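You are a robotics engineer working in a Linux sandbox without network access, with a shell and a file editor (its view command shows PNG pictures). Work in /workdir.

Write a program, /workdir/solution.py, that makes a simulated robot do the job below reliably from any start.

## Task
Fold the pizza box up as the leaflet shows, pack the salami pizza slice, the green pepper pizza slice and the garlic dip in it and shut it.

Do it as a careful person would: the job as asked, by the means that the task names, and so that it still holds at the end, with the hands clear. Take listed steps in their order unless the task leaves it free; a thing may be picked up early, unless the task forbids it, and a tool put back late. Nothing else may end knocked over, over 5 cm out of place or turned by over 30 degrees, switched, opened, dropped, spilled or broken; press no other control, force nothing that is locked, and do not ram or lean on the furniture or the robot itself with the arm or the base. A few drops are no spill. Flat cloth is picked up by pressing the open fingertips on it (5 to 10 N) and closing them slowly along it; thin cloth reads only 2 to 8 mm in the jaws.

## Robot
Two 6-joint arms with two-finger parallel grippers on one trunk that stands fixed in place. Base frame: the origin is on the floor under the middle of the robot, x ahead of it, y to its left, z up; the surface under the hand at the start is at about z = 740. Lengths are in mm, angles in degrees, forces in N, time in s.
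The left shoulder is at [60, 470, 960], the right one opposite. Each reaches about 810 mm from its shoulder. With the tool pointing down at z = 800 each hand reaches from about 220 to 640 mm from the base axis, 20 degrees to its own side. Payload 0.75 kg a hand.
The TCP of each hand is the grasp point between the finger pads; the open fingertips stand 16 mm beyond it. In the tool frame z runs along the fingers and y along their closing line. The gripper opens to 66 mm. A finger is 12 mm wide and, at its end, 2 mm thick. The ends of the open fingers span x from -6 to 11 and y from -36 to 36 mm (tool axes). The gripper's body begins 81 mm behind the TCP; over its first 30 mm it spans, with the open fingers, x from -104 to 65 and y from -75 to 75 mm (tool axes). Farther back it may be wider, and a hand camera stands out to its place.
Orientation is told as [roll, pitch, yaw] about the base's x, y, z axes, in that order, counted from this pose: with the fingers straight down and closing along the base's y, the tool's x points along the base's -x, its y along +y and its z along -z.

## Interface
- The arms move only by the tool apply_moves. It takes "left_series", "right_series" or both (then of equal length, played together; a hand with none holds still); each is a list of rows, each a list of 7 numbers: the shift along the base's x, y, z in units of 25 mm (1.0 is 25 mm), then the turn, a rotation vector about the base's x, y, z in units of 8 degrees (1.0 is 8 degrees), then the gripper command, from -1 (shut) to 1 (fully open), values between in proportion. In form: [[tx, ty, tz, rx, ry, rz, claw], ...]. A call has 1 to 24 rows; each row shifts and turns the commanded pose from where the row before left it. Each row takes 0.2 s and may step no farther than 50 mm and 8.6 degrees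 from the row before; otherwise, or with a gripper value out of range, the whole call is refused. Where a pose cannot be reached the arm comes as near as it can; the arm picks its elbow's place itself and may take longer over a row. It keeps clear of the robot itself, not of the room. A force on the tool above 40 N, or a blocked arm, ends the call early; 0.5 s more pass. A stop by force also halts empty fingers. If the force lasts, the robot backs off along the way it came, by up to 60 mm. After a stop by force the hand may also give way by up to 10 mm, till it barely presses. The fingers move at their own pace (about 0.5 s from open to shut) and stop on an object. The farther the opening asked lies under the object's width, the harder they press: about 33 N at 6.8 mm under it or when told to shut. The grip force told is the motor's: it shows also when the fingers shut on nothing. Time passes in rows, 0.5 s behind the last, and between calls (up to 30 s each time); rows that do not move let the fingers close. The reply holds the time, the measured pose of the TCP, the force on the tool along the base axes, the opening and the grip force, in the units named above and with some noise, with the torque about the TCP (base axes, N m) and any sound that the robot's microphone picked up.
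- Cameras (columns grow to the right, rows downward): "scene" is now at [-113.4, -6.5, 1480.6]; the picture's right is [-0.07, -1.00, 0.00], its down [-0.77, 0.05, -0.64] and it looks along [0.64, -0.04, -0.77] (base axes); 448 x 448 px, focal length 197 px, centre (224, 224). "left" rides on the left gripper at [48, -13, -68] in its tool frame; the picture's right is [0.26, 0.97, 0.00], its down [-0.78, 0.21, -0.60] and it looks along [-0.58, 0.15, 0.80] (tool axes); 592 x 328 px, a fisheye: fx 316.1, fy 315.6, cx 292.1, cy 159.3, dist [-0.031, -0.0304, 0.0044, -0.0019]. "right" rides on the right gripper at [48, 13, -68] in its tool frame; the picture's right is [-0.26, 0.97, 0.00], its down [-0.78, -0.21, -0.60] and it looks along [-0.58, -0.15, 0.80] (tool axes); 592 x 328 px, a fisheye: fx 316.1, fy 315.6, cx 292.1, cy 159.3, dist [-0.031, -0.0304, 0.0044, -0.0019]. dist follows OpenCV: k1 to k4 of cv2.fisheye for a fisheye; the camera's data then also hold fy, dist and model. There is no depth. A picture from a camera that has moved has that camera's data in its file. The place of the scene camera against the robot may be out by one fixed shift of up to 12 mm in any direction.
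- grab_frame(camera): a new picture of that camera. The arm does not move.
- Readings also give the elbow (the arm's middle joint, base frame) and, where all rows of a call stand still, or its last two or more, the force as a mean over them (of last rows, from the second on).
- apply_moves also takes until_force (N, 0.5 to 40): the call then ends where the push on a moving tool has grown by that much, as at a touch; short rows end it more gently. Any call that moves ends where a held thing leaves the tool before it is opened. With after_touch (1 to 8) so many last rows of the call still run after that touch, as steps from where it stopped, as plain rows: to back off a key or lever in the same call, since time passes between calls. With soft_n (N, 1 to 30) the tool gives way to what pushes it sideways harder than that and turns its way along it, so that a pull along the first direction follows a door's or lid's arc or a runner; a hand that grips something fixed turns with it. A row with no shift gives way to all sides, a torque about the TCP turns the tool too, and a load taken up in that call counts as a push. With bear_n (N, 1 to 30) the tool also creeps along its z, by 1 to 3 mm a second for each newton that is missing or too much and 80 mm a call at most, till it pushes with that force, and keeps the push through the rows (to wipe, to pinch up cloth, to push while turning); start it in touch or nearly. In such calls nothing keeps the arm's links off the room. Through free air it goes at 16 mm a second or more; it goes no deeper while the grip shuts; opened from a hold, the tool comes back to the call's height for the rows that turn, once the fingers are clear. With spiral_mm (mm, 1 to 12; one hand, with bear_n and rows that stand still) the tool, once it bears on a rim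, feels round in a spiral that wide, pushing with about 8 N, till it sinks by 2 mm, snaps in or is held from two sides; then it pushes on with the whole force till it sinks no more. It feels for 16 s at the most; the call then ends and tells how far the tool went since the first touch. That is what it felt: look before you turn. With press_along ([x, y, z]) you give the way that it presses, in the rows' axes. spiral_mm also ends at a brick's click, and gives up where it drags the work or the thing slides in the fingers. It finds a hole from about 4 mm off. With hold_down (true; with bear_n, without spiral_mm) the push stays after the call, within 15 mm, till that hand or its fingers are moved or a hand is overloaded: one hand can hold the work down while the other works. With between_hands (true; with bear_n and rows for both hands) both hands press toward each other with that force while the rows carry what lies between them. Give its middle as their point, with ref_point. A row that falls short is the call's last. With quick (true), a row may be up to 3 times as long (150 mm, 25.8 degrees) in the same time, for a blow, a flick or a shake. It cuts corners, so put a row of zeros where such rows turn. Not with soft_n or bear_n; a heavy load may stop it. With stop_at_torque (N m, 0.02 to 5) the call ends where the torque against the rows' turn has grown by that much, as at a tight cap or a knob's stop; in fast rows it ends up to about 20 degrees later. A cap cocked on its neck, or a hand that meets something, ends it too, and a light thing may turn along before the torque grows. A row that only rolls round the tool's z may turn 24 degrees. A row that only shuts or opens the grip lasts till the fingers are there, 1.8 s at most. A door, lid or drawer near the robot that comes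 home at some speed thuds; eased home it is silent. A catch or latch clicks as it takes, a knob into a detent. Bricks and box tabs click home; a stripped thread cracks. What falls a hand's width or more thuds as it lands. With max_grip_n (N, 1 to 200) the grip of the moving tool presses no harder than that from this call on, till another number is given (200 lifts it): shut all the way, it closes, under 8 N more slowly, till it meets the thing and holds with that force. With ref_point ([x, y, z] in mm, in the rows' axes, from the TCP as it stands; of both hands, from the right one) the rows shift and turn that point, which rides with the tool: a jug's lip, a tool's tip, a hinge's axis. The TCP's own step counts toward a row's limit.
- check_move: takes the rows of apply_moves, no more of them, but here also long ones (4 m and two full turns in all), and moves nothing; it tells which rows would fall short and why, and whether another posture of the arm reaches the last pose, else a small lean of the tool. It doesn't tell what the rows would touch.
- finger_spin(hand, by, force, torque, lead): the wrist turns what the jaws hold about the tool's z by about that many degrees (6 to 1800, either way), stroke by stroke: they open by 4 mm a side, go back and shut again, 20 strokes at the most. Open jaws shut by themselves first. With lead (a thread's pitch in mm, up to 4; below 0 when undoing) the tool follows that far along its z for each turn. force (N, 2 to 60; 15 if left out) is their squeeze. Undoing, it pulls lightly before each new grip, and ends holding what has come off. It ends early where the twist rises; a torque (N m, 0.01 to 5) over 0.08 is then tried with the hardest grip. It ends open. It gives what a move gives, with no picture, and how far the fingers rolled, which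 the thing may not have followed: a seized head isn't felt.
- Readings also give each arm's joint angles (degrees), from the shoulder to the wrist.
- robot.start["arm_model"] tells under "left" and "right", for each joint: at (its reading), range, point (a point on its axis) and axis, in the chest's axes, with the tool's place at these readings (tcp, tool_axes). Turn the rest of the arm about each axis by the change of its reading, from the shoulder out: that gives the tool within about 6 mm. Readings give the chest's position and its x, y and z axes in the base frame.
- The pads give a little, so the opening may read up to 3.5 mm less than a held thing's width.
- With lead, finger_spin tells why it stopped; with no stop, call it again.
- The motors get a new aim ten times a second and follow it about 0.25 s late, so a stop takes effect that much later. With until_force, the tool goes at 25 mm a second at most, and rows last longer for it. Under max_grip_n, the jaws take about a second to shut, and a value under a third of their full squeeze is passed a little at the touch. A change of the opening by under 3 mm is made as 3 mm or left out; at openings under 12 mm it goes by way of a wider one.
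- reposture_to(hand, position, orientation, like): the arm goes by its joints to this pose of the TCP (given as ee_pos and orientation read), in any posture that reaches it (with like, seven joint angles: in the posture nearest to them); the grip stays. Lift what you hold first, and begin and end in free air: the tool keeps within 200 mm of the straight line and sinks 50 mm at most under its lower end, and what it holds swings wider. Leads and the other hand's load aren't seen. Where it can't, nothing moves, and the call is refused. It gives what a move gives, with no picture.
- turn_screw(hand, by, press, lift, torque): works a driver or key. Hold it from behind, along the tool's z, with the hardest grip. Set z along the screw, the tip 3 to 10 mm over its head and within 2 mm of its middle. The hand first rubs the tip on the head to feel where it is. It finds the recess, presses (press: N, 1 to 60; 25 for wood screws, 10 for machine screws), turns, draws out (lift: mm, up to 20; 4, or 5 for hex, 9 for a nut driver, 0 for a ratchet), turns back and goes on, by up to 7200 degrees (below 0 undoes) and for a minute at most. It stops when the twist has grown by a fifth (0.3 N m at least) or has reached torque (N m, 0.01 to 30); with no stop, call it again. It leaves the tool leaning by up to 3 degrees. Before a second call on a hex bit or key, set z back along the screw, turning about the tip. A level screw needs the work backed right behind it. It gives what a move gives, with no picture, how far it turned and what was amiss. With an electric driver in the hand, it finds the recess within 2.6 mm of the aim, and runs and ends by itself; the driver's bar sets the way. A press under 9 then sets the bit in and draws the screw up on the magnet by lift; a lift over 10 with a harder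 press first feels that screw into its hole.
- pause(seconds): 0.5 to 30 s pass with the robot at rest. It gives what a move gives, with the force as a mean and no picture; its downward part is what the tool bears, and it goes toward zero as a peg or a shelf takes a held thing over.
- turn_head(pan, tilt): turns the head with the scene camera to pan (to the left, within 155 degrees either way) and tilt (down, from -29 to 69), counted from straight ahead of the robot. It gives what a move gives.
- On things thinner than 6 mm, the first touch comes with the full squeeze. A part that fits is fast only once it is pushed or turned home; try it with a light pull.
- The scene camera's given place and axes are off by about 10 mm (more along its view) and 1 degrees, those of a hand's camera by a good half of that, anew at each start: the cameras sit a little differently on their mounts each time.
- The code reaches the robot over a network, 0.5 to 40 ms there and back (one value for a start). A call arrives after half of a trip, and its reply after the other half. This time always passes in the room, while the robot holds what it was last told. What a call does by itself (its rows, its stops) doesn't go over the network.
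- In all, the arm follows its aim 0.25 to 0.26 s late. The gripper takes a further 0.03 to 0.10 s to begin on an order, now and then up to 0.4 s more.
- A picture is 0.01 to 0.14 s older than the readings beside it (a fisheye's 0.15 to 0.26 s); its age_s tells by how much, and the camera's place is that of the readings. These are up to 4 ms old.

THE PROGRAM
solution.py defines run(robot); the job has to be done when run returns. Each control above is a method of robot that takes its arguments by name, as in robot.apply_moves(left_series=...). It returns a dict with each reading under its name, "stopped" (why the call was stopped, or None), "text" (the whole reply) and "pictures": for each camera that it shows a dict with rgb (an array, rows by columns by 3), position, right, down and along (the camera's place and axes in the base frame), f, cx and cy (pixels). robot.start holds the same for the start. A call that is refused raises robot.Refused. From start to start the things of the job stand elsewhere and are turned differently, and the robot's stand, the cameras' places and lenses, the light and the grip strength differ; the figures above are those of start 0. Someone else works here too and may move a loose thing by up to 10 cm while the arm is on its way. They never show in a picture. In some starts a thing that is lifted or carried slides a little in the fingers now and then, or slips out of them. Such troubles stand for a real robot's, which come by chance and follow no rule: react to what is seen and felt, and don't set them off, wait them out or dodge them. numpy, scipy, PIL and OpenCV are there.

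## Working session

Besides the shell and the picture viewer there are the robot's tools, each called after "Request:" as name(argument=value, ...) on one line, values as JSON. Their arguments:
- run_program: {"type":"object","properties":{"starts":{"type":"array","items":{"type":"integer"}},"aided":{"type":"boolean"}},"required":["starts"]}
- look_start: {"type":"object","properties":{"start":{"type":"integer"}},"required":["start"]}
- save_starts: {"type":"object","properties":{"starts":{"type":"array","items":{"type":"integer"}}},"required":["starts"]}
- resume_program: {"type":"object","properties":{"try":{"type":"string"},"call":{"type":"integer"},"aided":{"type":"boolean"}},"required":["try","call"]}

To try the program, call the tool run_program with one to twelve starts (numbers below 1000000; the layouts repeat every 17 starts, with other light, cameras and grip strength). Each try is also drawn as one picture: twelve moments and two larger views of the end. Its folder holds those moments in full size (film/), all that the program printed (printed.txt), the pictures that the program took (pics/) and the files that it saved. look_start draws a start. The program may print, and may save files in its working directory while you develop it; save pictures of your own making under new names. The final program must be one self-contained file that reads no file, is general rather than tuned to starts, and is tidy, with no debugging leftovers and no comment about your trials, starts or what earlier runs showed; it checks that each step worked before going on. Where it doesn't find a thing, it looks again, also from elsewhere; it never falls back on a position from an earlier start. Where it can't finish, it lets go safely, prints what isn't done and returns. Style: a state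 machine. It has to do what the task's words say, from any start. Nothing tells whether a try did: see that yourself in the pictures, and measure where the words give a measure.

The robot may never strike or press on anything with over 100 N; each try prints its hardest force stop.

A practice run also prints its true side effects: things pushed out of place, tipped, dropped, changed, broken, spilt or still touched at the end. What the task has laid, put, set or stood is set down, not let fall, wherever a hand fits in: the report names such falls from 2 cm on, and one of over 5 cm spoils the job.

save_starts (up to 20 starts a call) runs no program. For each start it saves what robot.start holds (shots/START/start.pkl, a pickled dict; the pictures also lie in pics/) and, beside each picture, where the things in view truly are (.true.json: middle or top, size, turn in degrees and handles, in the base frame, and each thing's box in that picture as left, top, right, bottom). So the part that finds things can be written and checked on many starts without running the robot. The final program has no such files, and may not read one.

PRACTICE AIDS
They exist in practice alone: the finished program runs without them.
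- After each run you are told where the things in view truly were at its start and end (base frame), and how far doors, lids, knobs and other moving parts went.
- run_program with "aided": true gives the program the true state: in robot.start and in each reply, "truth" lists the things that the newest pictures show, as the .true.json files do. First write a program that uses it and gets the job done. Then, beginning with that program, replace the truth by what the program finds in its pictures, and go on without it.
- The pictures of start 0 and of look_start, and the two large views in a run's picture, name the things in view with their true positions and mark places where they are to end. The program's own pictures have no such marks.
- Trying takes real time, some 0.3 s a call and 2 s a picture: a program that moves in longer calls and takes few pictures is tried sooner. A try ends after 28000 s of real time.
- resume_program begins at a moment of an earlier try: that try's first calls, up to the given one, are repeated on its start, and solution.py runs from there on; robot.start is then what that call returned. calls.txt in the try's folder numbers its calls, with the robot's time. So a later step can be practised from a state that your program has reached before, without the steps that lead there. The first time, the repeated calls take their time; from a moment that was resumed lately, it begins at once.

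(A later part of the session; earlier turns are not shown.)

View /tmp/a.png

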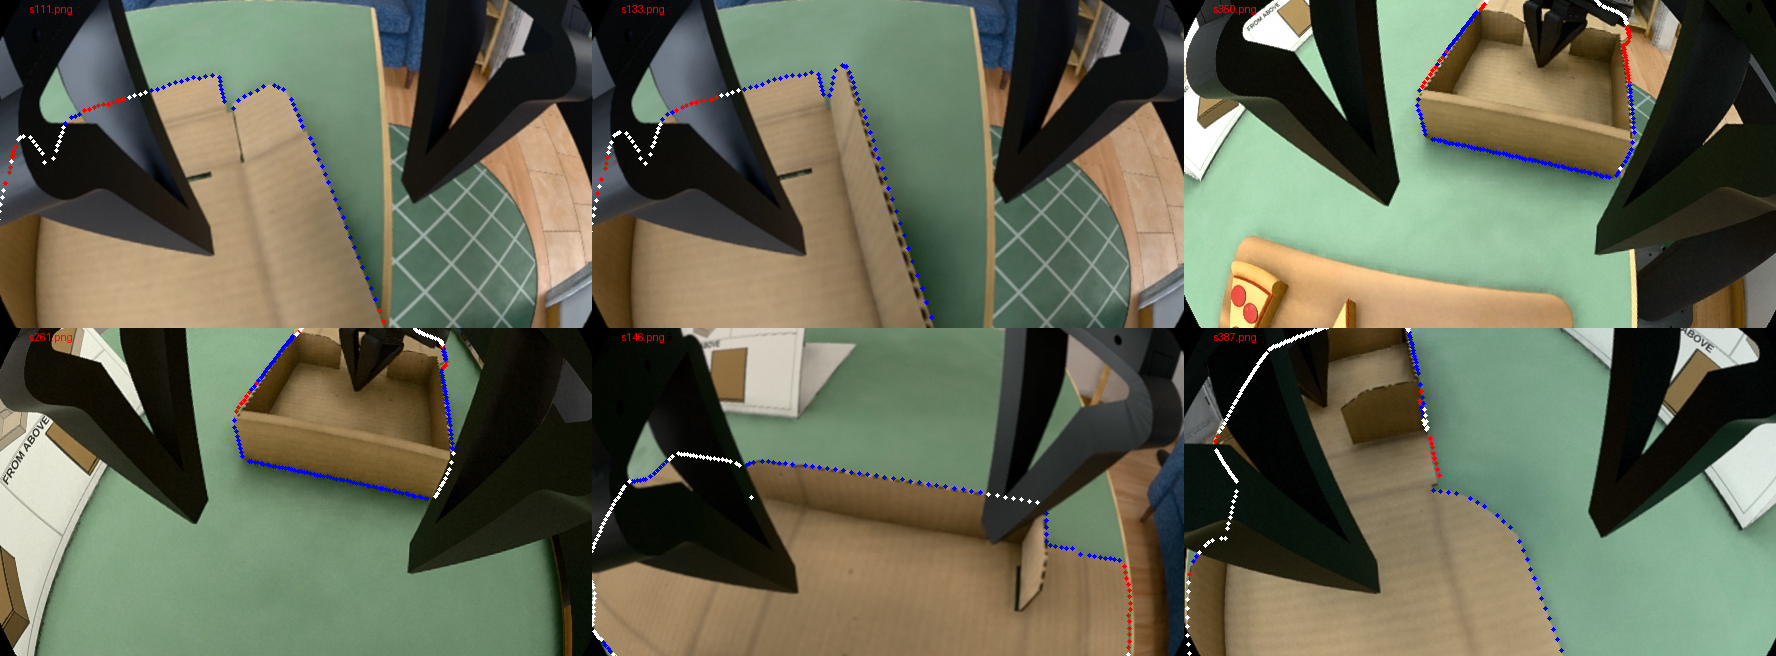

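```bash
cd /workdir && ls && wc -l src/*.py && cat dev/final.py && cat src/c_est.py
```

```text
__pycache__
dev
pics
runs
shots
solution.py
src
start0
  167 src/a_geom.py
   83 src/b_box.py
  290 src/c_est.py
  220 src/d_hand.py
  187 src/e_flap.py
  279 src/f_tray.py
  118 src/g_lid.py
  123 src/h_room.py
  150 src/i_food.py
  426 src/j_job.py
 2043 total
import re,glob
s=''.join(open(f).read() for f in sorted(glob.glob('/workdir/src/*.py')))
s=re.sub(r"(?m)^ *[\w.]+\.note\(.*\)\n","",s)
s=s.replace("pose, self.match = self.refine","pose, match = self.refine").replace("self.match >","match >")
assert 'note(' not in s and 'self.match' not in s
open('/workdir/solution.py','w').write(s); compile(s,'solution.py','exec'); print('clean',s.count('\n'))
# ---------------------------------------------------------------- where the hands and the box are

TIP = vec(2.6, 0, 16)
MOUNTS = {hand: (vec(48.5, -12.6 * s, -67.6),
                 np.array([[0.256 * s, 0.967, 0], [-0.776, 0.2055 * s, -0.596], [-0.576, 0.153 * s, 0.803]]))
          for hand, s in SIDE.items()}


def finger_edges(opening):
    """Points on the fingers' silhouette, the edges' directions there, and a point inside each finger."""
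    points, directions, inside = [], [], []
    for s in (1, -1):
        w = s * opening / 2
        for start, way, steps in ((vec(-2.3, w, 16), vec(-0.356, 0.1 * s, -1), np.arange(2, 40, 2.0)),
                                  (vec(7.6, w + 1.89 * s, 16), vec(0.202, 0.442 * s, -1), np.arange(2, 20, 1.0)),
                                  (vec(-2.3, w, 16), vec(1, 0, 0), np.arange(1.5, 9, 0.7))):
            points += [start + step * way for step in steps]
            directions += [way] * len(steps)
            inside += [vec(4, w + 2 * s, 5)] * len(steps)
    return np.array(points), np.array(directions), np.array(inside)


def image_normals(view, points, directions, inside):
    at = view.project(points)
    along = unit(view.project(points + 0.1 * directions) - at)
    normals = np.c_[along[:, 1], -along[:, 0]]
    return at, normals * np.sign(((at - view.project(inside)) * normals).sum(1))[:, None]


def mount_from_fingers(hand, view, opening):
    """Place and axes of a hand's camera in the tool frame, from the dark fingers in its picture."""
    place, axes = MOUNTS[hand]
    u, _, vt = np.linalg.svd(axes)
    points, directions, inside = finger_edges(opening)

    def mounted(x):
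        view.place, view.axes = place + x[:3], u @ vt @ rot(x[3:]).T
        return view

    _, normals = image_normals(mounted(np.zeros(6)), points, directions, inside)
    shifts = np.stack(np.meshgrid(*[np.arange(-16.5, 17, 1.5)] * 3), -1).reshape(-1, 3)
    at = view.project(points[None] - shifts[:, None])
    soft = cv2.GaussianBlur(np.minimum(view.light, 130), (0, 0), 2.5)
    contrast = (sample(soft, at + 3 * normals) - sample(soft, at - 3 * normals)) * view.shows(at, 5)
    x = np.r_[shifts[contrast.mean(1).argmax()], 0, 0, 0]
    for reach in (6, 4, 2):
        at, normals = image_normals(mounted(x), points, directions, inside)
        steps = np.arange(-reach - 1, reach + 1.01, 0.25)
        line = sample(view.light, at[:, None] + normals[:, None] * steps[:, None])
        rise = line[:, 8:] - line[:, :-8]
        found = (rise.max(1) > 15) & view.shows(at, reach + 2)
        edge = at + normals * steps[4:-4][rise.argmax(1)][:, None]
        x = least_squares(lambda y: np.r_[((mounted(y).project(points) - edge) * normals).sum(1) * found,
                                          y[:3] / 10, y[3:]], x, loss='cauchy', f_scale=0.7).x
    return mounted(x).place, view.axes


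class Belief:
    """A Kalman filter over the arms' joint errors, the camera mounts, the box's pose and its creases."""

    OFFSETS = {'left': slice(0, 6), 'right': slice(18, 24)}
    SLACK = {'left': slice(6, 12), 'right': slice(24, 30)}
    MOUNT = {'left': slice(12, 18), 'right': slice(30, 36)}
    POSE, ANGLES = slice(36, 40), slice(40, 54)
    SLACK_SPREAD = vec(0.15, 0.15, 0.2, 0.35, 0.45, 0.25)

    def __init__(self):
        self.x = np.zeros(54)
        self.x[39] = TABLE
        self.cov = np.diag(np.r_[np.zeros(36), 1, 1, 1, 1.5, np.full(14, 0.1)] ** 2)
        self.mounts, self.last_joints = {}, {}
        for hand in SIDE:
            q = inverse(hand, vec(400, 200 * SIDE[hand], 800), DOWNWARD)
            J = np.array([forward(hand, q + d)[0] - forward(hand, q)[0] for d in np.eye(6)]).T
            prior = np.diag(vec(2.5, 1.5, 2, 5, 3, 5) ** -2) + J.T @ J / 7.0 ** 2
            self.cov[self.OFFSETS[hand], self.OFFSETS[hand]] = np.linalg.inv(prior)
            self.cov[self.SLACK[hand], self.SLACK[hand]] = np.diag(self.SLACK_SPREAD ** 2)
            self.cov[self.MOUNT[hand], self.MOUNT[hand]] = np.diag(vec(0.4, 0.4, 2.0, 0.5, 0.5, 0.5) ** 2)

    def joint_error(self, hand, x=None):
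        x = self.x if x is None else x
        return x[self.OFFSETS[hand]] + x[self.SLACK[hand]]

    def aim_camera(self, view, hand, q, x):
        p, R = forward(hand, q + self.joint_error(hand, x))
        place, axes = self.mounts[hand]
        shift, swing = x[self.MOUNT[hand]][:3], rot(x[self.MOUNT[hand]][3:])
        place = TIP + swing @ (place - TIP) + vec(shift[0], shift[1], 0) + shift[2] * unit(place - TIP)
        view.place, view.axes = p + R @ place, axes @ swing.T @ R.T

    def frames(self, x=None):
        x = self.x if x is None else x
        return panel_frames(x[self.POSE], x[self.ANGLES])

    def direction(self, local):
        return rot_z(self.x[38]) @ local

    def place(self, local):
        return self.x[[36, 37, 39]] + self.direction(local)

    def local(self, point):
        return (point - self.x[[36, 37, 39]]) @ rot_z(self.x[38])

    def panel(self, name, **changes):
        """Rotation and origin of a panel, with some creases at other angles than they have."""
        angles = [changes.get(crease, self.angle(crease)) for crease in CREASES]
        turns, origins = panel_frames(self.x[self.POSE], angles)
        k = list(PANELS).index(name)
        return turns[k], origins[k]

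    def edge_points(self):
        turns, origins = self.frames()
        return np.einsum('nij,nj->ni', turns[EDGE_OWNERS], EDGE_POINTS) + origins[EDGE_OWNERS]

    def angle(self, crease):
        return self.x[40 + CREASES.index(crease)]

    def spread(self, crease):
        k = 40 + CREASES.index(crease)
        return math.sqrt(self.cov[k, k])

    def assume(self, index, value, spread):
        self.x[index] = value
        self.cov[index, :] = self.cov[:, index] = 0
        self.cov[index, index] = spread ** 2

    def expect(self, crease, angle, spread):
        self.assume(40 + CREASES.index(crease), angle, spread)

    def loosen(self, mm, degrees):
        self.cov[[36, 37, 38], [36, 37, 38]] += vec(mm, mm, degrees) ** 2

    def forget_slack(self, hand, q):
        """The play in the gears settles anew as the joints turn."""
        keep = math.exp(-norm(q - self.last_joints.get(hand, q)) / 25 - 0.05)
        part = self.SLACK[hand]
        self.x[part] *= keep
        self.cov[part, :] *= keep
        self.cov[:, part] *= keep
        self.cov[part, part] += np.diag(self.SLACK_SPREAD ** 2) * (1 - keep ** 2)
        self.last_joints[hand] = q

    def silhouette(self, view, x):
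        """The outline samples that should show against the table: owners, points on the panels, pixels, normals."""
        turns, origins = frames = self.frames(x)
        R = turns[EDGE_OWNERS]
        points = np.einsum('nij,nj->ni', R, EDGE_POINTS) + origins[EDGE_OWNERS]
        outward = np.einsum('nij,nj->ni', R, EDGE_NORMALS)
        at, normals = image_normals(view, points, np.cross(outward, R[:, :, 2]), points - outward)
        face = np.sign(((view.project(points + R[:, :, 2]) - at) * normals).sum(1)) * HALF_CARD
        at = view.project(points + R[:, :, 2] * face[:, None])
        keep = view.shows(at, -60) & (unit(points - view.place) @ view.axes[2] > 0.3)
        for gap in (1.5, 5):
            rays = view.rays(at + gap * normals)
            keep &= np.isinf(card_depths(frames, view.place, rays).min(0)) & (rays[:, 2] < -0.05)
        return EDGE_OWNERS[keep], (EDGE_POINTS + UP * face[:, None])[keep], at[keep], normals[keep]

    def linearise(self, view, hand, q, x, basis):
        """The silhouette at x, and how its pixels move along each column of the basis."""
        self.aim_camera(view, hand, q, x)
        owners, local, at, normals = self.silhouette(view, x)
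        motion = np.zeros((len(at), 2, basis.shape[1]))
        for k, column in enumerate(basis.T):
            y = x + 0.01 * column
            self.aim_camera(view, hand, q, y)
            turns, origins = self.frames(y)
            motion[:, :, k] = (view.project(np.einsum('nij,nj->ni', turns[owners], local) + origins[owners]) - at) * 100
        self.aim_camera(view, hand, q, x)
        return at, normals, motion

    def observe(self, view, hand, q, card, room):
        """Fit the card's outline to a hand's picture."""
        values, vectors = np.linalg.eigh(self.cov)
        root = vectors * np.sqrt(np.maximum(values, 1e-12))
        z = self.search(view, hand, q, root, card)
        for reach in (12, 7, 4, 3):
            at, normals, motion = self.linearise(view, hand, q, self.x + root @ z, root)
            found, miss, telling = find_edges(view, at, normals, reach)
            J = np.einsum('ni,nik->nk', normals, motion)[found]
            step = np.zeros(len(z))
            for _ in range(6):
                weight = 0.35 / (1 + ((miss[found] - J @ step) / (reach / 3)) ** 2) / (reach / 3) ** 2
                information = np.eye(len(z)) + J.T @ (J * weight[:, None])
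                step = np.linalg.solve(information, J.T @ (weight * miss[found]) - z)
            z = z + step
        agree = np.zeros(len(at), bool)
        agree[found] = abs(miss[found] - J @ step) < 1.8
        telling &= room.bare(view.on_level(at, TABLE))
        fit = Fit(self.x + root @ z, root @ np.linalg.inv(information) @ root.T, agree, telling, norm(z))
        self.aim_camera(view, hand, q, fit.x)
        return fit

    def search(self, view, hand, q, root, card):
        """Coarse search of the whole prior for the state that puts card inside the outline and table outside."""
        random = np.random.default_rng(0)
        z, spread = np.zeros(len(root)), np.eye(len(root))
        for _ in range(4):
            at, normals, motion = self.linearise(view, hand, q, self.x + root @ z, root)
            if len(at) < 10:
                break
            at, normals, motion, start = at[::2], normals[::2], motion[::2], z
            for _ in range(3):
                steps = random.standard_normal((400, len(z))) @ spread.T + z - start
                moved = at + np.einsum('nik,mk->mni', motion, steps)
                blur = float(np.clip(np.median(((moved - at) * normals).sum(2).std(0)) / 2, 2, 14))
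                soft = cv2.GaussianBlur(card, (0, 0), blur)
                score = (sample(soft, moved - blur * normals) - sample(soft, moved + blur * normals)).sum(1)
                best = steps[np.argsort(0.5 * ((steps + start) ** 2).sum(1) - score)[:40]]
                z = start + best.mean(0)
                spread = np.linalg.cholesky(0.8 * np.cov(best.T) + 0.25 * spread @ spread.T)
        return z

    def accept(self, fit):
        self.x, self.cov = fit.x, fit.cov

    def explain(self, view, hand, q, guesses, room):
        """The best fit to a picture; where the box does not fit at its place, it is sought farther off."""
        self.forget_slack(hand, q)
        card, fits = card_mask(view) * room.backdrop(view), []
        for mm in (2, 10, 30):
            fits.append(self.best_guess(view, hand, q, card, room, guesses, mm))
            fits[-1].score -= 8 * mm
            best = max(fits, key=lambda fit: fit.score)
            if best.count >= 15 and best.share > 0.9 and best.surprise < 2.2:
                break
        return best

    def best_guess(self, view, hand, q, card, room, guesses, mm):
        """The best fit, starting from each guess in turn; a guess gives creases an angle and a spread."""
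        fits = []
        for guess in guesses:
            trial = self.variant()
            trial.loosen(mm, mm / 3)
            for crease, (angle, spread) in guess.items():
                trial.expect(crease, angle, spread)
            fit = trial.observe(view, hand, q, card, room)
            fit.score += float((card * shadow(view.project, trial.frames(fit.x), card.shape)).sum()) + (0 if fits else 150)
            fits.append(fit)
        return max(fits, key=lambda fit: fit.score)

    def variant(self, pose=None):
        """A copy, with the box at another place and yaw if these are given."""
        other = copy.copy(self)
        other.x, other.cov = self.x.copy(), self.cov.copy()
        if pose is not None:
            other.x[36:39] = pose
        return other


class Fit:
    """The outcome of laying the box's outline over one picture."""

    def __init__(self, x, cov, agree, telling, surprise):
        self.x, self.cov, self.surprise = x, cov, surprise
        self.count, doubts = int(agree.sum()), int((telling & ~agree).sum())
        self.share = self.count / max(1, self.count + doubts)
        self.score = 60 * (self.count - doubts) - 20 * surprise ** 2


def card_mask(view):
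    """+1 on brown card, -1 on the green table, 0 where the picture is too dark or neither."""
    mask = np.clip((view.warmth + 0.01) / 0.05, -1, 1)
    return (mask * np.clip((view.light - 55) / 25, 0, 1)).astype(np.float32)


def shadow(project, frames, shape):
    """Which pixels of a picture the card covers."""
    image = np.zeros(shape, np.uint8)
    for k, (R, origin) in enumerate(zip(*frames)):
        for level in (-HALF_CARD, HALF_CARD):
            pixels = project((EDGE_POINTS[EDGE_OWNERS == k] + level * UP) @ R.T + origin) - 0.5
            cv2.fillPoly(image, [np.round(pixels.clip(-2000, 2000) * 8).astype(np.int32)], 1, shift=3)
    return image


def find_edges(view, at, normals, reach):
    """Along each normal: whether card gives way to table, how far off, and whether the picture could tell."""
    steps = np.arange(-reach - 2, reach + 2.1, 0.5)
    line = at[:, None] + normals[:, None] * steps[:, None]
    warmth, kind = sample(view.warmth, line), sample(card_mask(view), line)
    drop = warmth[:, 2:-6] - warmth[:, 6:-2]
    drop[(kind[:, :-8] < 0.2) | (kind[:, 8:] > -0.2)] = 0
    best = drop.argmax(1)
    near = np.clip(best[:, None] + np.arange(-2, 3), 0, drop.shape[1] - 1)
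    weight = np.take_along_axis(drop, near, 1).clip(0) ** 2 + 1e-12
    miss = (steps[4:-4][near] * weight).sum(1) / weight.sum(1)
    seen = view.shows(at)
    return (drop.max(1) > 0.03) & seen, miss, seen & (abs(kind[:, [0, -1]]).min(1) > 0.5)
```

```bash
cd /workdir && cat src/a_geom.py src/b_box.py && cat dev/regress.py
```

```text
import collections
import copy
import itertools
import math

import cv2
import numpy as np
from scipy.ndimage import map_coordinates
from scipy.optimize import least_squares, minimize

# ---------------------------------------------------------------- geometry

TABLE = 740.0
UP = np.array([0.0, 0.0, 1.0])
DOWNWARD = np.diag([-1.0, 1.0, -1.0])


def vec(*values):
    return np.array(values, float)


def norm(v):
    return float(np.linalg.norm(v))


def unit(v):
    return v / (np.linalg.norm(v, axis=-1, keepdims=True) + 1e-12)


def cos(degrees):
    return math.cos(math.radians(degrees))


def sin(degrees):
    return math.sin(math.radians(degrees))


def wrap(degrees):
    return (degrees + 180.0) % 360.0 - 180.0


def bearing(v):
    return math.degrees(math.atan2(v[1], v[0]))


def rot(v):
    """Rotation matrix of a rotation vector in degrees."""
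    return cv2.Rodrigues(np.radians(np.asarray(v, float)))[0]


def rotvec(R):
    return np.degrees(cv2.Rodrigues(np.ascontiguousarray(R))[0].ravel())


def rot_z(a):
    c, s = cos(a), sin(a)
    return np.array([[c, -s, 0], [s, c, 0], [0, 0, 1.0]])


def rot_y(a):
    c, s = cos(a), sin(a)
    return np.array([[c, 0, s], [0, 1.0, 0], [-s, 0, c]])


def from_rpy(o):
    return rot_z(o[2]) @ rot_y(o[1]) @ rot([o[0], 0, 0]) @ DOWNWARD


class View:
    """A picture with the place and the lens of its camera."""

    def __init__(self, pic):
        self.rgb = pic['rgb']
        self.height, self.width = self.rgb.shape[:2]
        self.focal = vec(pic['f'], pic.get('fy', pic['f']))
        self.centre = vec(pic['cx'], pic['cy'])
        self.dist = pic['dist'] if pic.get('model') == 'fisheye' else None
        self.place = np.array(pic['position'], float)
        self.axes = np.array([pic['right'], pic['down'], pic['along']], float)
        gain = float(np.clip(180 / (np.percentile(self.rgb.max(2), 82) + 1), 0.9, 3))
        self.colour = cv2.GaussianBlur(self.rgb.astype(np.float32), (0, 0), 0.8) * gain
        red, green = self.colour[..., 0], self.colour[..., 1]
        self.warmth = (red - green) / (red + green + 10)
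        self.light = self.colour.max(2)

    def bend(self, t):
        k, t2 = self.dist, t * t
        return t * (1 + t2 * (k[0] + t2 * (k[1] + t2 * (k[2] + t2 * k[3]))))

    def project(self, points):
        c = (np.asarray(points, float) - self.place) @ self.axes.T
        if self.dist is None:
            scale = 1 / np.maximum(c[..., 2], 1e-3)
        else:
            r = np.hypot(c[..., 0], c[..., 1]) + 1e-9
            scale = self.bend(np.minimum(np.arctan2(r, c[..., 2]), 1.35)) / r
        return self.centre + self.focal * c[..., :2] * scale[..., None]

    def rays(self, pixels):
        xy = (np.asarray(pixels, float) - self.centre) / self.focal
        r = np.linalg.norm(xy, axis=-1, keepdims=True) + 1e-9
        if self.dist is None:
            t = np.arctan(r)
        else:
            t = r.copy()
            for _ in range(12):
                t = np.minimum(t + r - self.bend(t), 1.35)
        return np.concatenate([np.sin(t) * xy / r, np.cos(t)], -1) @ self.axes

    def on_level(self, pixels, z):
        d = self.rays(pixels)
        return self.place + d * ((z - self.place[2]) / np.minimum(d[..., 2:], -1e-3))

    def shows(self, pixels, margin=3):
        x, y = pixels[..., 0], pixels[..., 1]
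        return (x > margin) & (x < self.width - margin) & (y > margin) & (y < self.height - margin)


def sample(image, pixels):
    return map_coordinates(image, [pixels[..., 1] - 0.5, pixels[..., 0] - 0.5], order=1, mode='constant')


# ---------------------------------------------------------------- arm kinematics

SIDE = {'left': 1.0, 'right': -1.0}
JOINT_LOW = vec(-170, -100, 6, -170, -100, -170)
JOINT_HIGH = vec(170, 68, 172, 170, 122, 170)


def shoulder(hand):
    return vec(60, 470 * SIDE[hand], 960)


def links(hand, q):
    """Elbow, wrist, TCP and tool axes at six joint angles."""
    m = -SIDE[hand]
    R = rot_z(m * q[0]) @ rot_y(q[1])
    elbow = shoulder(hand) + R @ vec(60, 0, 300)
    R = R @ rot_y(q[2])
    wrist = elbow + 300 * R[:, 2]
    R = R @ rot_z(m * q[3]) @ rot_y(q[4]) @ rot_z(m * q[5])
    return elbow, wrist, wrist + 199.8 * R[:, 2], R


def forward(hand, q):
    return links(hand, q)[2:]


def inverse(hand, p, R, like=(0, 0, 90, 0, 90, 0)):
    """Joint angles for a pose of the TCP, or None beyond the arm's length."""
    m, upper, lower = -SIDE[hand], math.hypot(60, 300), 300.0
    w = p - 199.8 * R[:, 2] - shoulder(hand)
    d = norm(w)
    if not 60 < d < upper + lower:
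        return None
    bend = math.acos((d * d - upper ** 2 - lower ** 2) / (2 * upper * lower))
    lean = math.atan2(math.hypot(w[0], w[1]), w[2]) - math.atan2(lower * math.sin(bend), upper + lower * math.cos(bend))
    kink = math.atan2(60, 300)
    waist, a1, a2 = np.degrees([math.atan2(w[1], w[0]), lean - kink, bend + kink])
    M = (rot_z(waist) @ rot_y(a1 + a2)).T @ R
    a3, a4, a5 = np.degrees([math.atan2(M[1, 2], M[0, 2]), math.acos(min(1, max(-1, M[2, 2]))),
                             math.atan2(M[2, 1], -M[2, 0])])
    options = [wrap(vec(m * waist, a1, a2, m * (a3 + flip), sign * a4, m * (a5 + flip)))
               for flip, sign in ((0, 1), (180, -1))]
    return min(options, key=lambda q: abs(q[3] - like[3]) + 0.5 * abs(q[4] - like[4]))


# ---------------------------------------------------------------- the box

def rectangle(half_width, v0, v1):
    return [(-half_width, v0), (half_width, v0), (half_width, v1), (-half_width, v1)]


def blank_layout():
    """Panels of the flat blank: parent, a point of the crease, the way out from it, and the outline.

    The box frame has its origin in the middle of the base, v toward the lid and u to the far side.
    """
    panels = {'base': (None, (0, 0), (0, 0), rectangle(86.5, -91.5, 91.5)),
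              'front': ('base', (0, -91.5), (0, -1), rectangle(88, -140.5, -91.5)),
              'top': ('front', (0, -140.5), (0, -1), rectangle(84, -147.5, -140.5)),
              'inner': ('top', (0, -147.5), (0, -1), [(-82, -195.3), (82, -195.3), (84, -147.5), (-84, -147.5)]),
              'back': ('base', (0, 91.5), (0, 1), rectangle(88, 91.5, 140.5)),
              'lid': ('back', (0, 140.5), (0, 1), rectangle(82, 140.5, 313.6)),
              'flap': ('lid', (0, 313.6), (0, 1), [(-77, 313.6), (77, 313.6), (65, 353.6), (-65, 353.6)])}
    for s, tag in ((1, '+'), (-1, '-')):
        def mirrored(points):
            return [(s * u, v) for u, v in points][::s]
        panels['side' + tag] = ('base', (s * 86.5, 0), (s, 0),
                                mirrored([(86.5, -88.3), (135.5, -88.3), (135.5, 88.3), (86.5, 88.3)]))
        panels['front ear' + tag] = ('side' + tag, (0, -88.3), (0, -1),
                                     mirrored([(90, -147.5), (124, -147.5), (134, -128), (134, -88.3), (90, -88.3)]))
        panels['back ear' + tag] = ('side' + tag, (0, 88.3), (0, 1),
                                    mirrored([(90, 88.3), (134, 88.3), (134, 125), (124, 143.5), (90, 143.5)]))
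        panels['wing' + tag] = ('lid', (s * 82, 0), (s, 0),
                                mirrored([(82, 146), (100, 155), (113, 171), (122, 190), (122, 290), (82, 306)]))
    return panels


PANELS = blank_layout()
CREASES = [name for name in PANELS if name != 'base']
HALF_CARD = 1.5


def outline_samples(spacing=6.0):
    points, normals, owners = [], [], []
    for index, (_, _, _, outline) in enumerate(PANELS.values()):
        corners = np.array(outline, float)
        for a, b in zip(corners, np.roll(corners, -1, 0)):
            along, count = unit(b - a), int(norm(b - a) / spacing)
            for k in range(count):
                points.append(np.r_[a + (b - a) * (k + 1) / (count + 1), 0])
                normals.append([along[1], -along[0], 0])
                owners.append(index)
    points = np.array(points)
    tabs = (points[:, 1] < -195) & (abs(abs(points[:, 0]) - 47.5) < 16.5)
    points[tabs, 1] -= 3
    return points, np.array(normals), np.array(owners)


EDGE_POINTS, EDGE_NORMALS, EDGE_OWNERS = outline_samples()


def panel_frames(pose, angles):
    """Rotation and origin that carry each panel from the flat blank to where it is."""
    frames = {'base': (rot_z(pose[2]), vec(pose[0], pose[1], pose[3] + HALF_CARD))}
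    for name, angle in zip(CREASES, angles):
        parent, point, out, _ = PANELS[name]
        R, origin = frames[parent]
        fold, point = rot(vec(out[1], -out[0], 0) * angle), vec(*point, 0)
        frames[name] = (R @ fold, origin + R @ (point - fold @ point))
    return np.array([frames[n][0] for n in PANELS]), np.array([frames[n][1] for n in PANELS])


def card_depths(frames, place, rays, grow=0.0):
    """How far along each ray each panel is met; infinite where the ray misses it."""
    depths = np.full((len(PANELS), len(rays)), np.inf)
    for k, (R, origin, panel) in enumerate(zip(*frames, PANELS.values())):
        start, d = (place - origin) @ R, rays @ R
        corners = np.array(panel[3], float)
        along = unit(np.roll(corners, -1, 0) - corners)
        normals = np.c_[along[:, 1], -along[:, 0]]
        for level in (-HALF_CARD, 0, HALF_CARD):
            t = (level - start[2]) / np.where(abs(d[:, 2]) < 1e-6, 1e-6, d[:, 2])
            at = start[:2] + d[:, :2] * t[:, None]
            hit = ((at @ normals.T - (corners * normals).sum(1)).max(1) < grow) & (t > 0)
            depths[k, hit] = np.minimum(depths[k, hit], t[hit])
    return depths


exec(open('/workdir/dev/see.py').read().split("if __name__")[0])
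import re
for d in sys.argv[1:]:
    d=d.replace('_','_start'); L=readlog(d); old={int(l.split()[0][1:]):l for l in open('/workdir/runs/%s/log.txt'%d) if l.startswith(' #') and ' look ' in l}
    J=pickle.load(open(sorted(glob.glob('/workdir/runs/%s/ck_*.pkl'%d),key=lambda f:int(f.split('_')[-1][:-4]))[-1],'rb'))[0]; S=[]
    for i,(name,kw,r) in enumerate(L):
        if name=='note' and kw[0]=='belief':
            g=L[i-1][2]; _,h,q,x,cov,mounts,guesses=kw
            if g['n']<14 or g['n']>400 and '62' in d or (guesses==[{}] and g['n']%3): continue
            B=Belief(); B.x,B.cov,B.mounts=x.copy(),cov.copy(),mounts
            v=View(g['pictures'][h]); B.aim_camera(v,h,q,B.x); fit=B.explain(v,h,q,guesses,J.room); w=old[g['n']].split()
            eo=[abs(int(a)-int(b)) for a,b in re.findall(r'=(-?\d+)~\d+\((-?\d+)\)',old[g['n']])]
            en=[abs(fit.x[40+k]-g['truth'][c]['now']) for k,c in enumerate(CREASES) if c in g['truth'] and (c in guesses[0] or abs(fit.x[40+k]-g['truth'][c]['now'])>8)]
            S.append((int(w[3][1:]),fit.count,float(w[4]),fit.share,max(eo+[0]),max(en+[0])))
            if S[-1][5]>S[-1][4]+4 or fit.share<float(w[4])-.06: print(' worse',d,g['n'],np.array(S[-1]))
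    print(d,len(S),' '.join('%.2f'%v for v in np.mean(S,0)))
```

```bash
cd /workdir && cat src/d_hand.py src/e_flap.py
```

```text
# ---------------------------------------------------------------- moving a hand

PLAY = vec(0.26, 0.65, 0.4, 0.15, 0.2, 0.25)
STIFFNESS = vec(72, 290, 225, 115, 125, 30)
UNBORNE = vec(13.1, 4.6, 2.6)
NO_FORCE = np.zeros(3)


class Trouble(Exception):
    """A step did not go as it should."""


class Hand:
    """One arm. Moves are asked for where things truly are; joint errors, sag and play are made up for."""

    def __init__(self, robot, belief, name):
        self.robot, self.belief, self.name = robot, belief, name
        self.reply, self.queue, self.clicks, self.partner = robot.start, [], 0, None
        self.width = self.opening()
        self.restart()

    def restart(self):
        """Go on from a commanded pose that is the measured one."""
        told = self.joints() + self.give(self.joints(), TIP, NO_FORCE)
        self.played = told, told, NO_FORCE
        self.forget()

    def forget(self):
        """Drop the rows that have not been played, and aim for where the hand is."""
        self.told, self.rest, self.force = self.played
        self.aim, self.at, self.queue = self.pose(), TIP, []

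    def press_again(self, reply):
        """A stop leaves both arms where they stand, so a hand that was pressing has to do so anew."""
        point, R, at, force = self.goal(), self.aim[1], self.at, self.force
        self.reply = reply
        self.restart()
        if force.any():
            self.move(point, R, at=at, force=force, rows=2).attempt()

    def presses_at(self, point):
        return self.force.any() and norm(self.point(TIP) - point) < 25

    def reading(self, what):
        return self.reply[self.name + '_' + what]

    def opening(self):
        return self.reading('opening')

    def joints(self):
        rough = np.array(self.reading('joint angles'), float)[[0, 1, 3, 4, 5, 6]]
        q = inverse(self.name, np.array(self.reading('ee_pos'), float), from_rpy(self.reading('orientation')), rough)
        return q if q is not None and abs(q - rough).max() < 1 else rough

    def pose(self):
        return forward(self.name, self.joints() + self.belief.joint_error(self.name))

    def point(self, at=None):
        p, R = self.pose()
        return p + R @ (self.at if at is None else at)

    def goal(self, at=None):
        return self.aim[0] + self.aim[1] @ (self.at if at is None else at)

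    def solve(self, p, R):
        q = inverse(self.name, p, R, self.told)
        if q is None or (q < JOINT_LOW).any() or (q > JOINT_HIGH).any():
            self.forget()
            raise Trouble('the %s hand cannot reach %s' % (self.name, p.round()))
        return q

    def margins(self, poses):
        """How many degrees the joints have kept from their limits up to each pose; negative once they cannot follow."""
        least, last = 40.0, None
        for point, R in poses:
            p = point - R @ TIP
            q = inverse(self.name, p, R, (0, 0, 90, 0, 90, 0) if last is None else last)
            if q is None or (last is not None and abs(q - last).max() > 100):
                yield -50.0
                return
            least, last = min(least, *(q - JOINT_LOW), *(JOINT_HIGH - q), q[2] - 16, q[4] - 12, (p[0] - 245) / 2), q
            yield least

    def ease(self, poses):
        return min(self.margins(poses))

    def homeward(self, point):
        return unit((shoulder(self.name) - point) * vec(1, 1, 0))

    def vantage(self, point, heading):
        """A pose of the fingertips at a point, from which the camera looks roughly along a level direction."""
        yaw, axis = bearing(heading), np.cross(UP, self.homeward(point))
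        poses = [(point, rot(axis * lean) @ rot_z(yaw + turn) @ DOWNWARD)
                 for turn in (0, -25, 25, -50, 50) for lean in (0, 10, 20, 30, 40)]
        return max(poses, key=lambda pose: min(10, self.ease([pose])))

    def give(self, q, at, force):
        """How far the soft joints must be commanded past q to bear the arm and to push with this force."""
        def work(joints):
            elbow, wrist, p, R = links(self.name, joints)
            return ((p + R @ at) @ force + UNBORNE @ vec(elbow[2], wrist[2], p[2])) / 1000
        torque = (np.array([work(q + 0.1 * d) for d in np.eye(6)]) - work(q)) / math.radians(0.1)
        return np.degrees(torque / STIFFNESS)

    def add_row(self, q, width, force):
        self.aim, self.width, self.force = forward(self.name, q), width, force
        want = q - self.belief.joint_error(self.name) + self.give(q, self.at, force)
        change = want - self.rest
        told = np.where(abs(change) > 0.04, want + PLAY * np.sign(change), self.told)
        told[2] = max(told[2], 13.0)
        (p0, R0), (p1, R1) = forward(self.name, self.told), forward(self.name, told)
        self.told, self.rest = told, np.clip(self.rest, told - PLAY, told + PLAY)
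        row = np.r_[(p1 - p0) / 25, rotvec(R1 @ R0.T) / 8]
        parts = int(max(norm(row[:3]) / 1.95, norm(row[3:]) / 1.06)) + 1
        self.queue += [[float(v) for v in row / parts] + [float(np.clip(width / 33 - 1, -1, 1))]] * parts

    def move(self, point=None, R=None, at=None, width=None, force=NO_FORCE, rows=1, step=30.0, turn=6.0):
        """Queue a straight move of the tool point `at`."""
        self.at = self.at if at is None else at
        start, R0, width0, force0 = self.goal(), self.aim[1], self.width, self.force
        way = np.zeros(3) if point is None else point - start
        swing = np.zeros(3) if R is None else rotvec(R @ R0.T)
        width = width0 if width is None else width
        rows = max(rows, math.ceil(norm(way) / step), math.ceil(norm(swing) / turn))
        for t in np.arange(1, rows + 1) / rows:
            Rt = rot(swing * t) @ R0
            self.add_row(self.solve(start + way * t - Rt @ self.at, Rt), width0 + (width - width0) * t,
                         force0 + (force - force0) * t)
        return self

    def swing(self, point, R, at=TIP, width=None):
        """Queue a move that is straight in the joints, but does not sag between its ends."""
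        self.at, floor = at, min(self.goal(TIP)[2], (point + R @ (TIP - at))[2])
        q0, q1 = self.solve(*self.aim), self.solve(point - R @ at, R)
        (p0, R0), (p1, R1) = self.aim, forward(self.name, q1)
        rows = math.ceil(max(norm(p1 - p0) / 38, norm(rotvec(R1 @ R0.T)) / 7, abs(q1 - q0).max() / 8, 1))
        for t in np.arange(1, rows + 1) / rows:
            q = q0 + (q1 - q0) * t
            p, R = forward(self.name, q)
            sag = floor - (p + R @ TIP)[2]
            raised = inverse(self.name, p + sag * UP, R, q) if sag > 3 and q[4] > 20 else None
            self.add_row(q if raised is None else raised, self.width if width is None else width, NO_FORCE)
        return self

    def travel(self, point, R, at=TIP, width=None, height=75.0):
        """Queue a way to this pose that first rises over the table and the card near it, and comes down from above."""
        card, way = self.belief.edge_points(), np.linspace(self.goal(TIP), point, 20)
        near = np.linalg.norm(card[:, None, :2] - way[:, :2], axis=2).min(1) < 190
        level = np.max(card[near, 2] + 20, initial=TABLE + height)
        if self.goal(TIP)[2] < level - 2:
            self.move(*self.leaning_out(np.r_[self.goal(TIP)[:2], level], self.aim[1], TIP), at=TIP)
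        self.swing(*self.leaning_out(np.r_[point[:2], max(point[2], level)], R, at), at, width)
        return self.move(point, R) if point[2] < level else self

    def leaning_out(self, point, R, at):
        """A pose, with the tool leaning as far outward as the arm's length asks for."""
        axis = np.cross(UP, self.homeward(point))
        for lean in range(0, 41, 4):
            leaning = rot(axis * lean) @ R
            q = inverse(self.name, point - leaning @ at, leaning)
            if q is not None and q[2] > 15:
                return point, leaning
        return point, R

    def run(self, free=False, **options):
        """Play the queued rows. `free` says that they end clear of everything, so the drift can be measured."""
        rows, self.queue = self.queue, []
        for k in range(0, len(rows), 24):
            try:
                self.reply = self.robot.apply_moves(**{self.name + '_series': rows[k:k + 24]}, **options)
            except self.robot.Refused as refusal:
                self.forget()
                raise Trouble(str(refusal))
            self.clicks += self.reply['text'].count('click')
            if self.reply['stopped']:
                self.restart()
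                self.partner.press_again(self.reply)
                raise Trouble(self.reply['stopped'])
            if 'out of reach' in self.reply['text']:
                self.restart()
                raise Trouble('the %s hand fell short' % self.name)
        if free:
            q = self.joints()
            drift = q + self.give(q, TIP, NO_FORCE) - self.rest
            self.told, self.rest = self.told + drift, self.rest + drift
        self.played = self.told, self.rest, self.force
        return self

    def attempt(self, **options):
        """Like run, for moves whose outcome is looked at afterwards; a stop only ends them early."""
        try:
            self.run(**options)
        except Trouble:
            return False
        return True

    def wait(self, seconds):
        self.reply = self.robot.pause(seconds=seconds)

    def settle(self, within=2.0):
        """Finish a move in free air close to its goal."""
        self.run()
        for _ in range(3):
            miss = self.point() - self.goal()
            if norm(miss) < within:
                break
            self.run(free=True).move().run()
            if norm(miss) > 7 and (self.point() - self.goal()) @ miss > 0.8 * miss @ miss:
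                self.forget()
                raise Trouble('the %s hand is held up' % self.name)
        return self

    def picture(self):
        self.queue += [[0.0] * 6 + [float(np.clip(self.width / 33 - 1, -1, 1))]]
        self.run()
        view = View(self.robot.grab_frame(camera=self.name)['pictures'][self.name])
        if self.name not in self.belief.mounts:
            self.belief.mounts[self.name] = mount_from_fingers(self.name, view, self.opening())
        self.belief.aim_camera(view, self.name, self.joints(), self.belief.x)
        return view


# ---------------------------------------------------------------- folding a flap whose parent lies on the table

CARD_GRIP = 24
EDGE_GRIP = 16
MOST_TILT = 42
PIN_FORCE = 24


def fingertip(width, side):
    return vec(2.6, side * width / 2, 16)


class Flap:
    """The moves of one hand on one flap. Places are given outward from the crease and up from the table."""

    SHAPES = {'side+': ((86.5, 0), 49), 'side-': ((-86.5, 0), 49),
              'wing+': ((82, 240), 40), 'wing-': ((-82, 240), 40), 'flap': ((0, 313.6), 40)}

    def __init__(self, belief, hand, name):
        self.belief, self.hand, self.name = belief, hand, name
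        self.lever = 23
        self.out = vec(*PANELS[name][2], 0)
        self.axis = np.cross(self.out, UP)
        middle, self.length = self.SHAPES[name]
        self.middle = vec(*middle, 0)
        camera = self.axis * (1 if belief.direction(self.axis) @ hand.homeward(self.place(0, 0)) > 0 else -1)
        self.upright = np.column_stack([camera, np.cross(camera, UP), -UP])
        self.outer = float(np.sign(self.upright[:, 1] @ self.out))

    def angle(self):
        return self.belief.angle(self.name)

    def place(self, out, up):
        return self.belief.place(self.middle + self.out * out + UP * up)

    def along(self, angle, distance, off=0.0):
        """A point of the flap at this angle; `off` is counted toward its outer face."""
        return self.place(distance * cos(angle) + off * sin(angle), HALF_CARD + distance * sin(angle) - off * cos(angle))

    def tilted(self, inward):
        return self.belief.direction(rot(self.axis * inward) @ self.upright)

    def push(self, down, inward=0.0):
        return -down * UP - inward * self.belief.direction(self.out)

    def edge(self, angle):
        return vec(self.length * cos(angle) + HALF_CARD * sin(angle),
                   HALF_CARD + self.length * sin(angle) - HALF_CARD * cos(angle))

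    def hover(self, out=15):
        return self.place(out, 80), self.tilted(0)

    def ease(self):
        return self.hand.ease([(self.place(-70, 10), self.tilted(-4)), self.hover(), (self.place(self.length - 26, 3), self.tilted(-6))]
                              + [(self.place(out, tilt / 2), self.tilted(tilt))
                                 for out, tilt in ((15, 12), (10, 22), (5, 30), (0, 36), (0, MOST_TILT), (-25, MOST_TILT))])

    def crack(self):
        """The outer finger bears on the flat flap's edge and rolls it up round the inner fingertip."""
        hand, length, width = self.hand, self.length, 65
        outer, inside = fingertip(width, self.outer), width - length
        hand.move(self.place(length + 6, 7), self.tilted(-6), at=outer, width=width).settle()
        hand.move(self.place(length + 5, 0), force=self.push(2), rows=2)
        for down in (2, -4, -10):
            hand.move(self.place(length, 0), force=self.push(down, 9), rows=3).run()
            self.note('edge')
            gap = (hand.point() - hand.goal()) @ self.belief.direction(self.out)
            if gap < 2:
                break
        slid = min(gap, 0)
        self.middle = self.middle + slid * self.out
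        hand.move(self.place(length, 0), self.tilted(-4), force=self.push(10, 8))
        hand.move(R=self.tilted(-2.6), force=self.push(22, 8), rows=2).run()
        self.note('pinch')
        for angle in (4, 8, 13, 19, 26, 33, 40, 46, 52, 58, 64, 70):
            span = self.edge(angle) + vec(inside, -3)
            tilt = bearing(span)
            if tilt < MOST_TILT + 2:
                hand.move(self.place(-inside, 3), self.tilted(tilt), at=fingertip(norm(span), -self.outer),
                          width=norm(span) - 10, force=self.push(PIN_FORCE, np.interp(angle, (26, 46), (12, 6))))
                if angle == 4:
                    hand.attempt(max_grip_n=EDGE_GRIP)
                    self.note('t%.0f' % tilt)
        hand.attempt(max_grip_n=EDGE_GRIP)
        self.note('top')
        self.middle = self.middle - slid * self.out
        self.let_go(MOST_TILT)

    def let_go(self, tilt):
        hand, width = self.hand, self.hand.opening()
        pin = hand.point(fingertip(width, -self.outer))
        for k in (1, 2, 3, 4):
            wide = width + (66 - width) * k / 4
            hand.move(pin + max(0, k - 2) * 3 * UP, self.tilted(tilt * (1 - k / 4)), at=fingertip(wide, -self.outer),
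                      width=wide, force=self.push(max(0, 15 - 5 * k)), turn=8)
        hand.move(hand.goal() + 55 * UP).attempt()

    def pinch_raised(self):
        """The inner fingertip pins the card, then the outer finger closes on the flap's raised edge."""
        hand, (out, up) = self.hand, self.edge(self.angle())
        inside, clear = min(62 - out + 0.1 * up, self.length + 3), min(59 - max(out, 0), self.length + 3)
        pin, width = fingertip(66, -self.outer), inside + out - 0.1 * up
        hand.move(self.place(-clear, up + 10), self.tilted(-1), at=pin, width=66).settle()
        hand.move(self.place(-clear, 9)).move(self.place(-inside, 8)).settle()
        hand.move(self.place(-inside, 2), force=self.push(3), rows=2).move(force=self.push(3))
        hand.move(self.place(-inside, 3), force=self.push(PIN_FORCE - 2), rows=2)
        hand.move(self.place(-inside, 3), at=fingertip(width, -self.outer), width=width - (5 if up < 35 else 2),
                  force=self.push(PIN_FORCE, 4), rows=3)
        hand.run(max_grip_n=EDGE_GRIP)
        return inside

    def path(self, inside, start, end):
        """Angles of the flap, with the tilt and the opening that bring it there while the inner tip stays put."""
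        first, steps = max(0.0, self.edge(start)[1] - 3), []
        for angle in np.arange(start + 1, end + 1):
            height = min(first, max(self.length - self.lever, first - 0.45 * (angle - start)))
            span = self.edge(angle) + vec(inside, -3)
            tilt = math.degrees(math.atan2(span[1], span[0]) - math.asin(min(1, height / norm(span))))
            tilt = float(np.clip(tilt, 0, MOST_TILT))
            width = span @ vec(cos(tilt), sin(tilt)) - 0.1 * height
            if angle > 90 + tilt or (steps and steps[-1][0] > 90 + steps[-1][1]):
                span = self.edge(angle) - height * vec(cos(angle), sin(angle)) + vec(inside, -3)
                tilt, width = bearing(span), norm(span)
                if tilt > MOST_TILT or (self.edge(angle) + vec(inside, -3)) @ vec(cos(tilt), sin(tilt)) < 1:
                    break
            steps.append((angle, tilt, width))
            if tilt >= MOST_TILT and angle - tilt < 40:
                break
        return steps

    def sweep(self, end):
        """Pin the card with the inner fingertip and bend the flap with the outer finger, toward this angle."""
        hand, start = self.hand, self.angle()
        inside = self.pinch_raised()
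        self.note('pinch')
        pin = self.place(-inside, 3)
        steps, last = self.path(inside, start, end), (start, 0, hand.opening())
        grip = EDGE_GRIP if start < 50 else CARD_GRIP
        for step in steps:
            angle, tilt, width = step
            if step is steps[-1] or abs(tilt - last[1]) > 5 or last[2] - width > 3.5 or angle - last[0] > 9:
                wedged = float(np.clip((55 - angle + tilt) / 13, 0, 1))
                hand.move(pin, self.tilted(tilt), at=fingertip(width - 1, -self.outer),
                          width=max(0, width - 4 - 12 * wedged) if width > 16 else 0,
                          force=self.push(PIN_FORCE, 3 + 3 * wedged))
                last = step
                if tilt >= MOST_TILT and len(hand.queue) >= 3 and step is not steps[-1]:
                    if not hand.attempt(max_grip_n=grip) or hand.opening() > width + 3:
                        break
                    grip = CARD_GRIP
        if hand.queue:
            hand.attempt(max_grip_n=grip)
        self.note('top%.0f/%.0f/%.0f' % last)
        self.let_go(last[1])

    def press_over(self, end, hold):
        """While the other hand holds the card, the outer fingertip bends the standing flap over to this angle."""
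        hand, start, lever = self.hand, self.angle(), self.length - 9
        tip = fingertip(66, self.outer)

        def lean_on(angle, force):
            hand.move(self.along(angle, lever, HALF_CARD), force=self.push(2 - force * cos(angle), force * sin(angle)))

        clear = self.edge(start)[0] + 9
        hand.move(self.place(clear, self.length + 15), self.tilted(-4), at=tip, width=66).settle()
        hand.move(self.place(clear, lever * sin(start))).settle()
        for angle in np.linspace(start, end, int((end - start) / 7) + 2):
            force = min(6.0, (angle - start) / 9) + np.clip((angle - 130) / 3, 0, 6 if 'side' in self.name else 0)
            lean_on(angle, force)
        hand.attempt()
        self.note('over')
        for _ in range(4):
            point = self.belief.local(hand.point()) - self.middle
            short = end + 2 - math.degrees(math.atan2(point[2] - HALF_CARD, point @ self.out)) % 360
            if short < 2 or force > 18:
                break
            force += min(5.0, short / 4 + 1)
            lean_on(end, force)
            hand.move(force=hand.force).attempt()
            self.note('more')
        hand.wait(hold)
        self.note('held')
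        for angle in np.linspace(end, 85, 5)[1:]:
            hand.move(self.along(angle, lever, HALF_CARD))
        hand.move(self.place(15, lever)).move(self.place(15, self.length + 25)).attempt()
```

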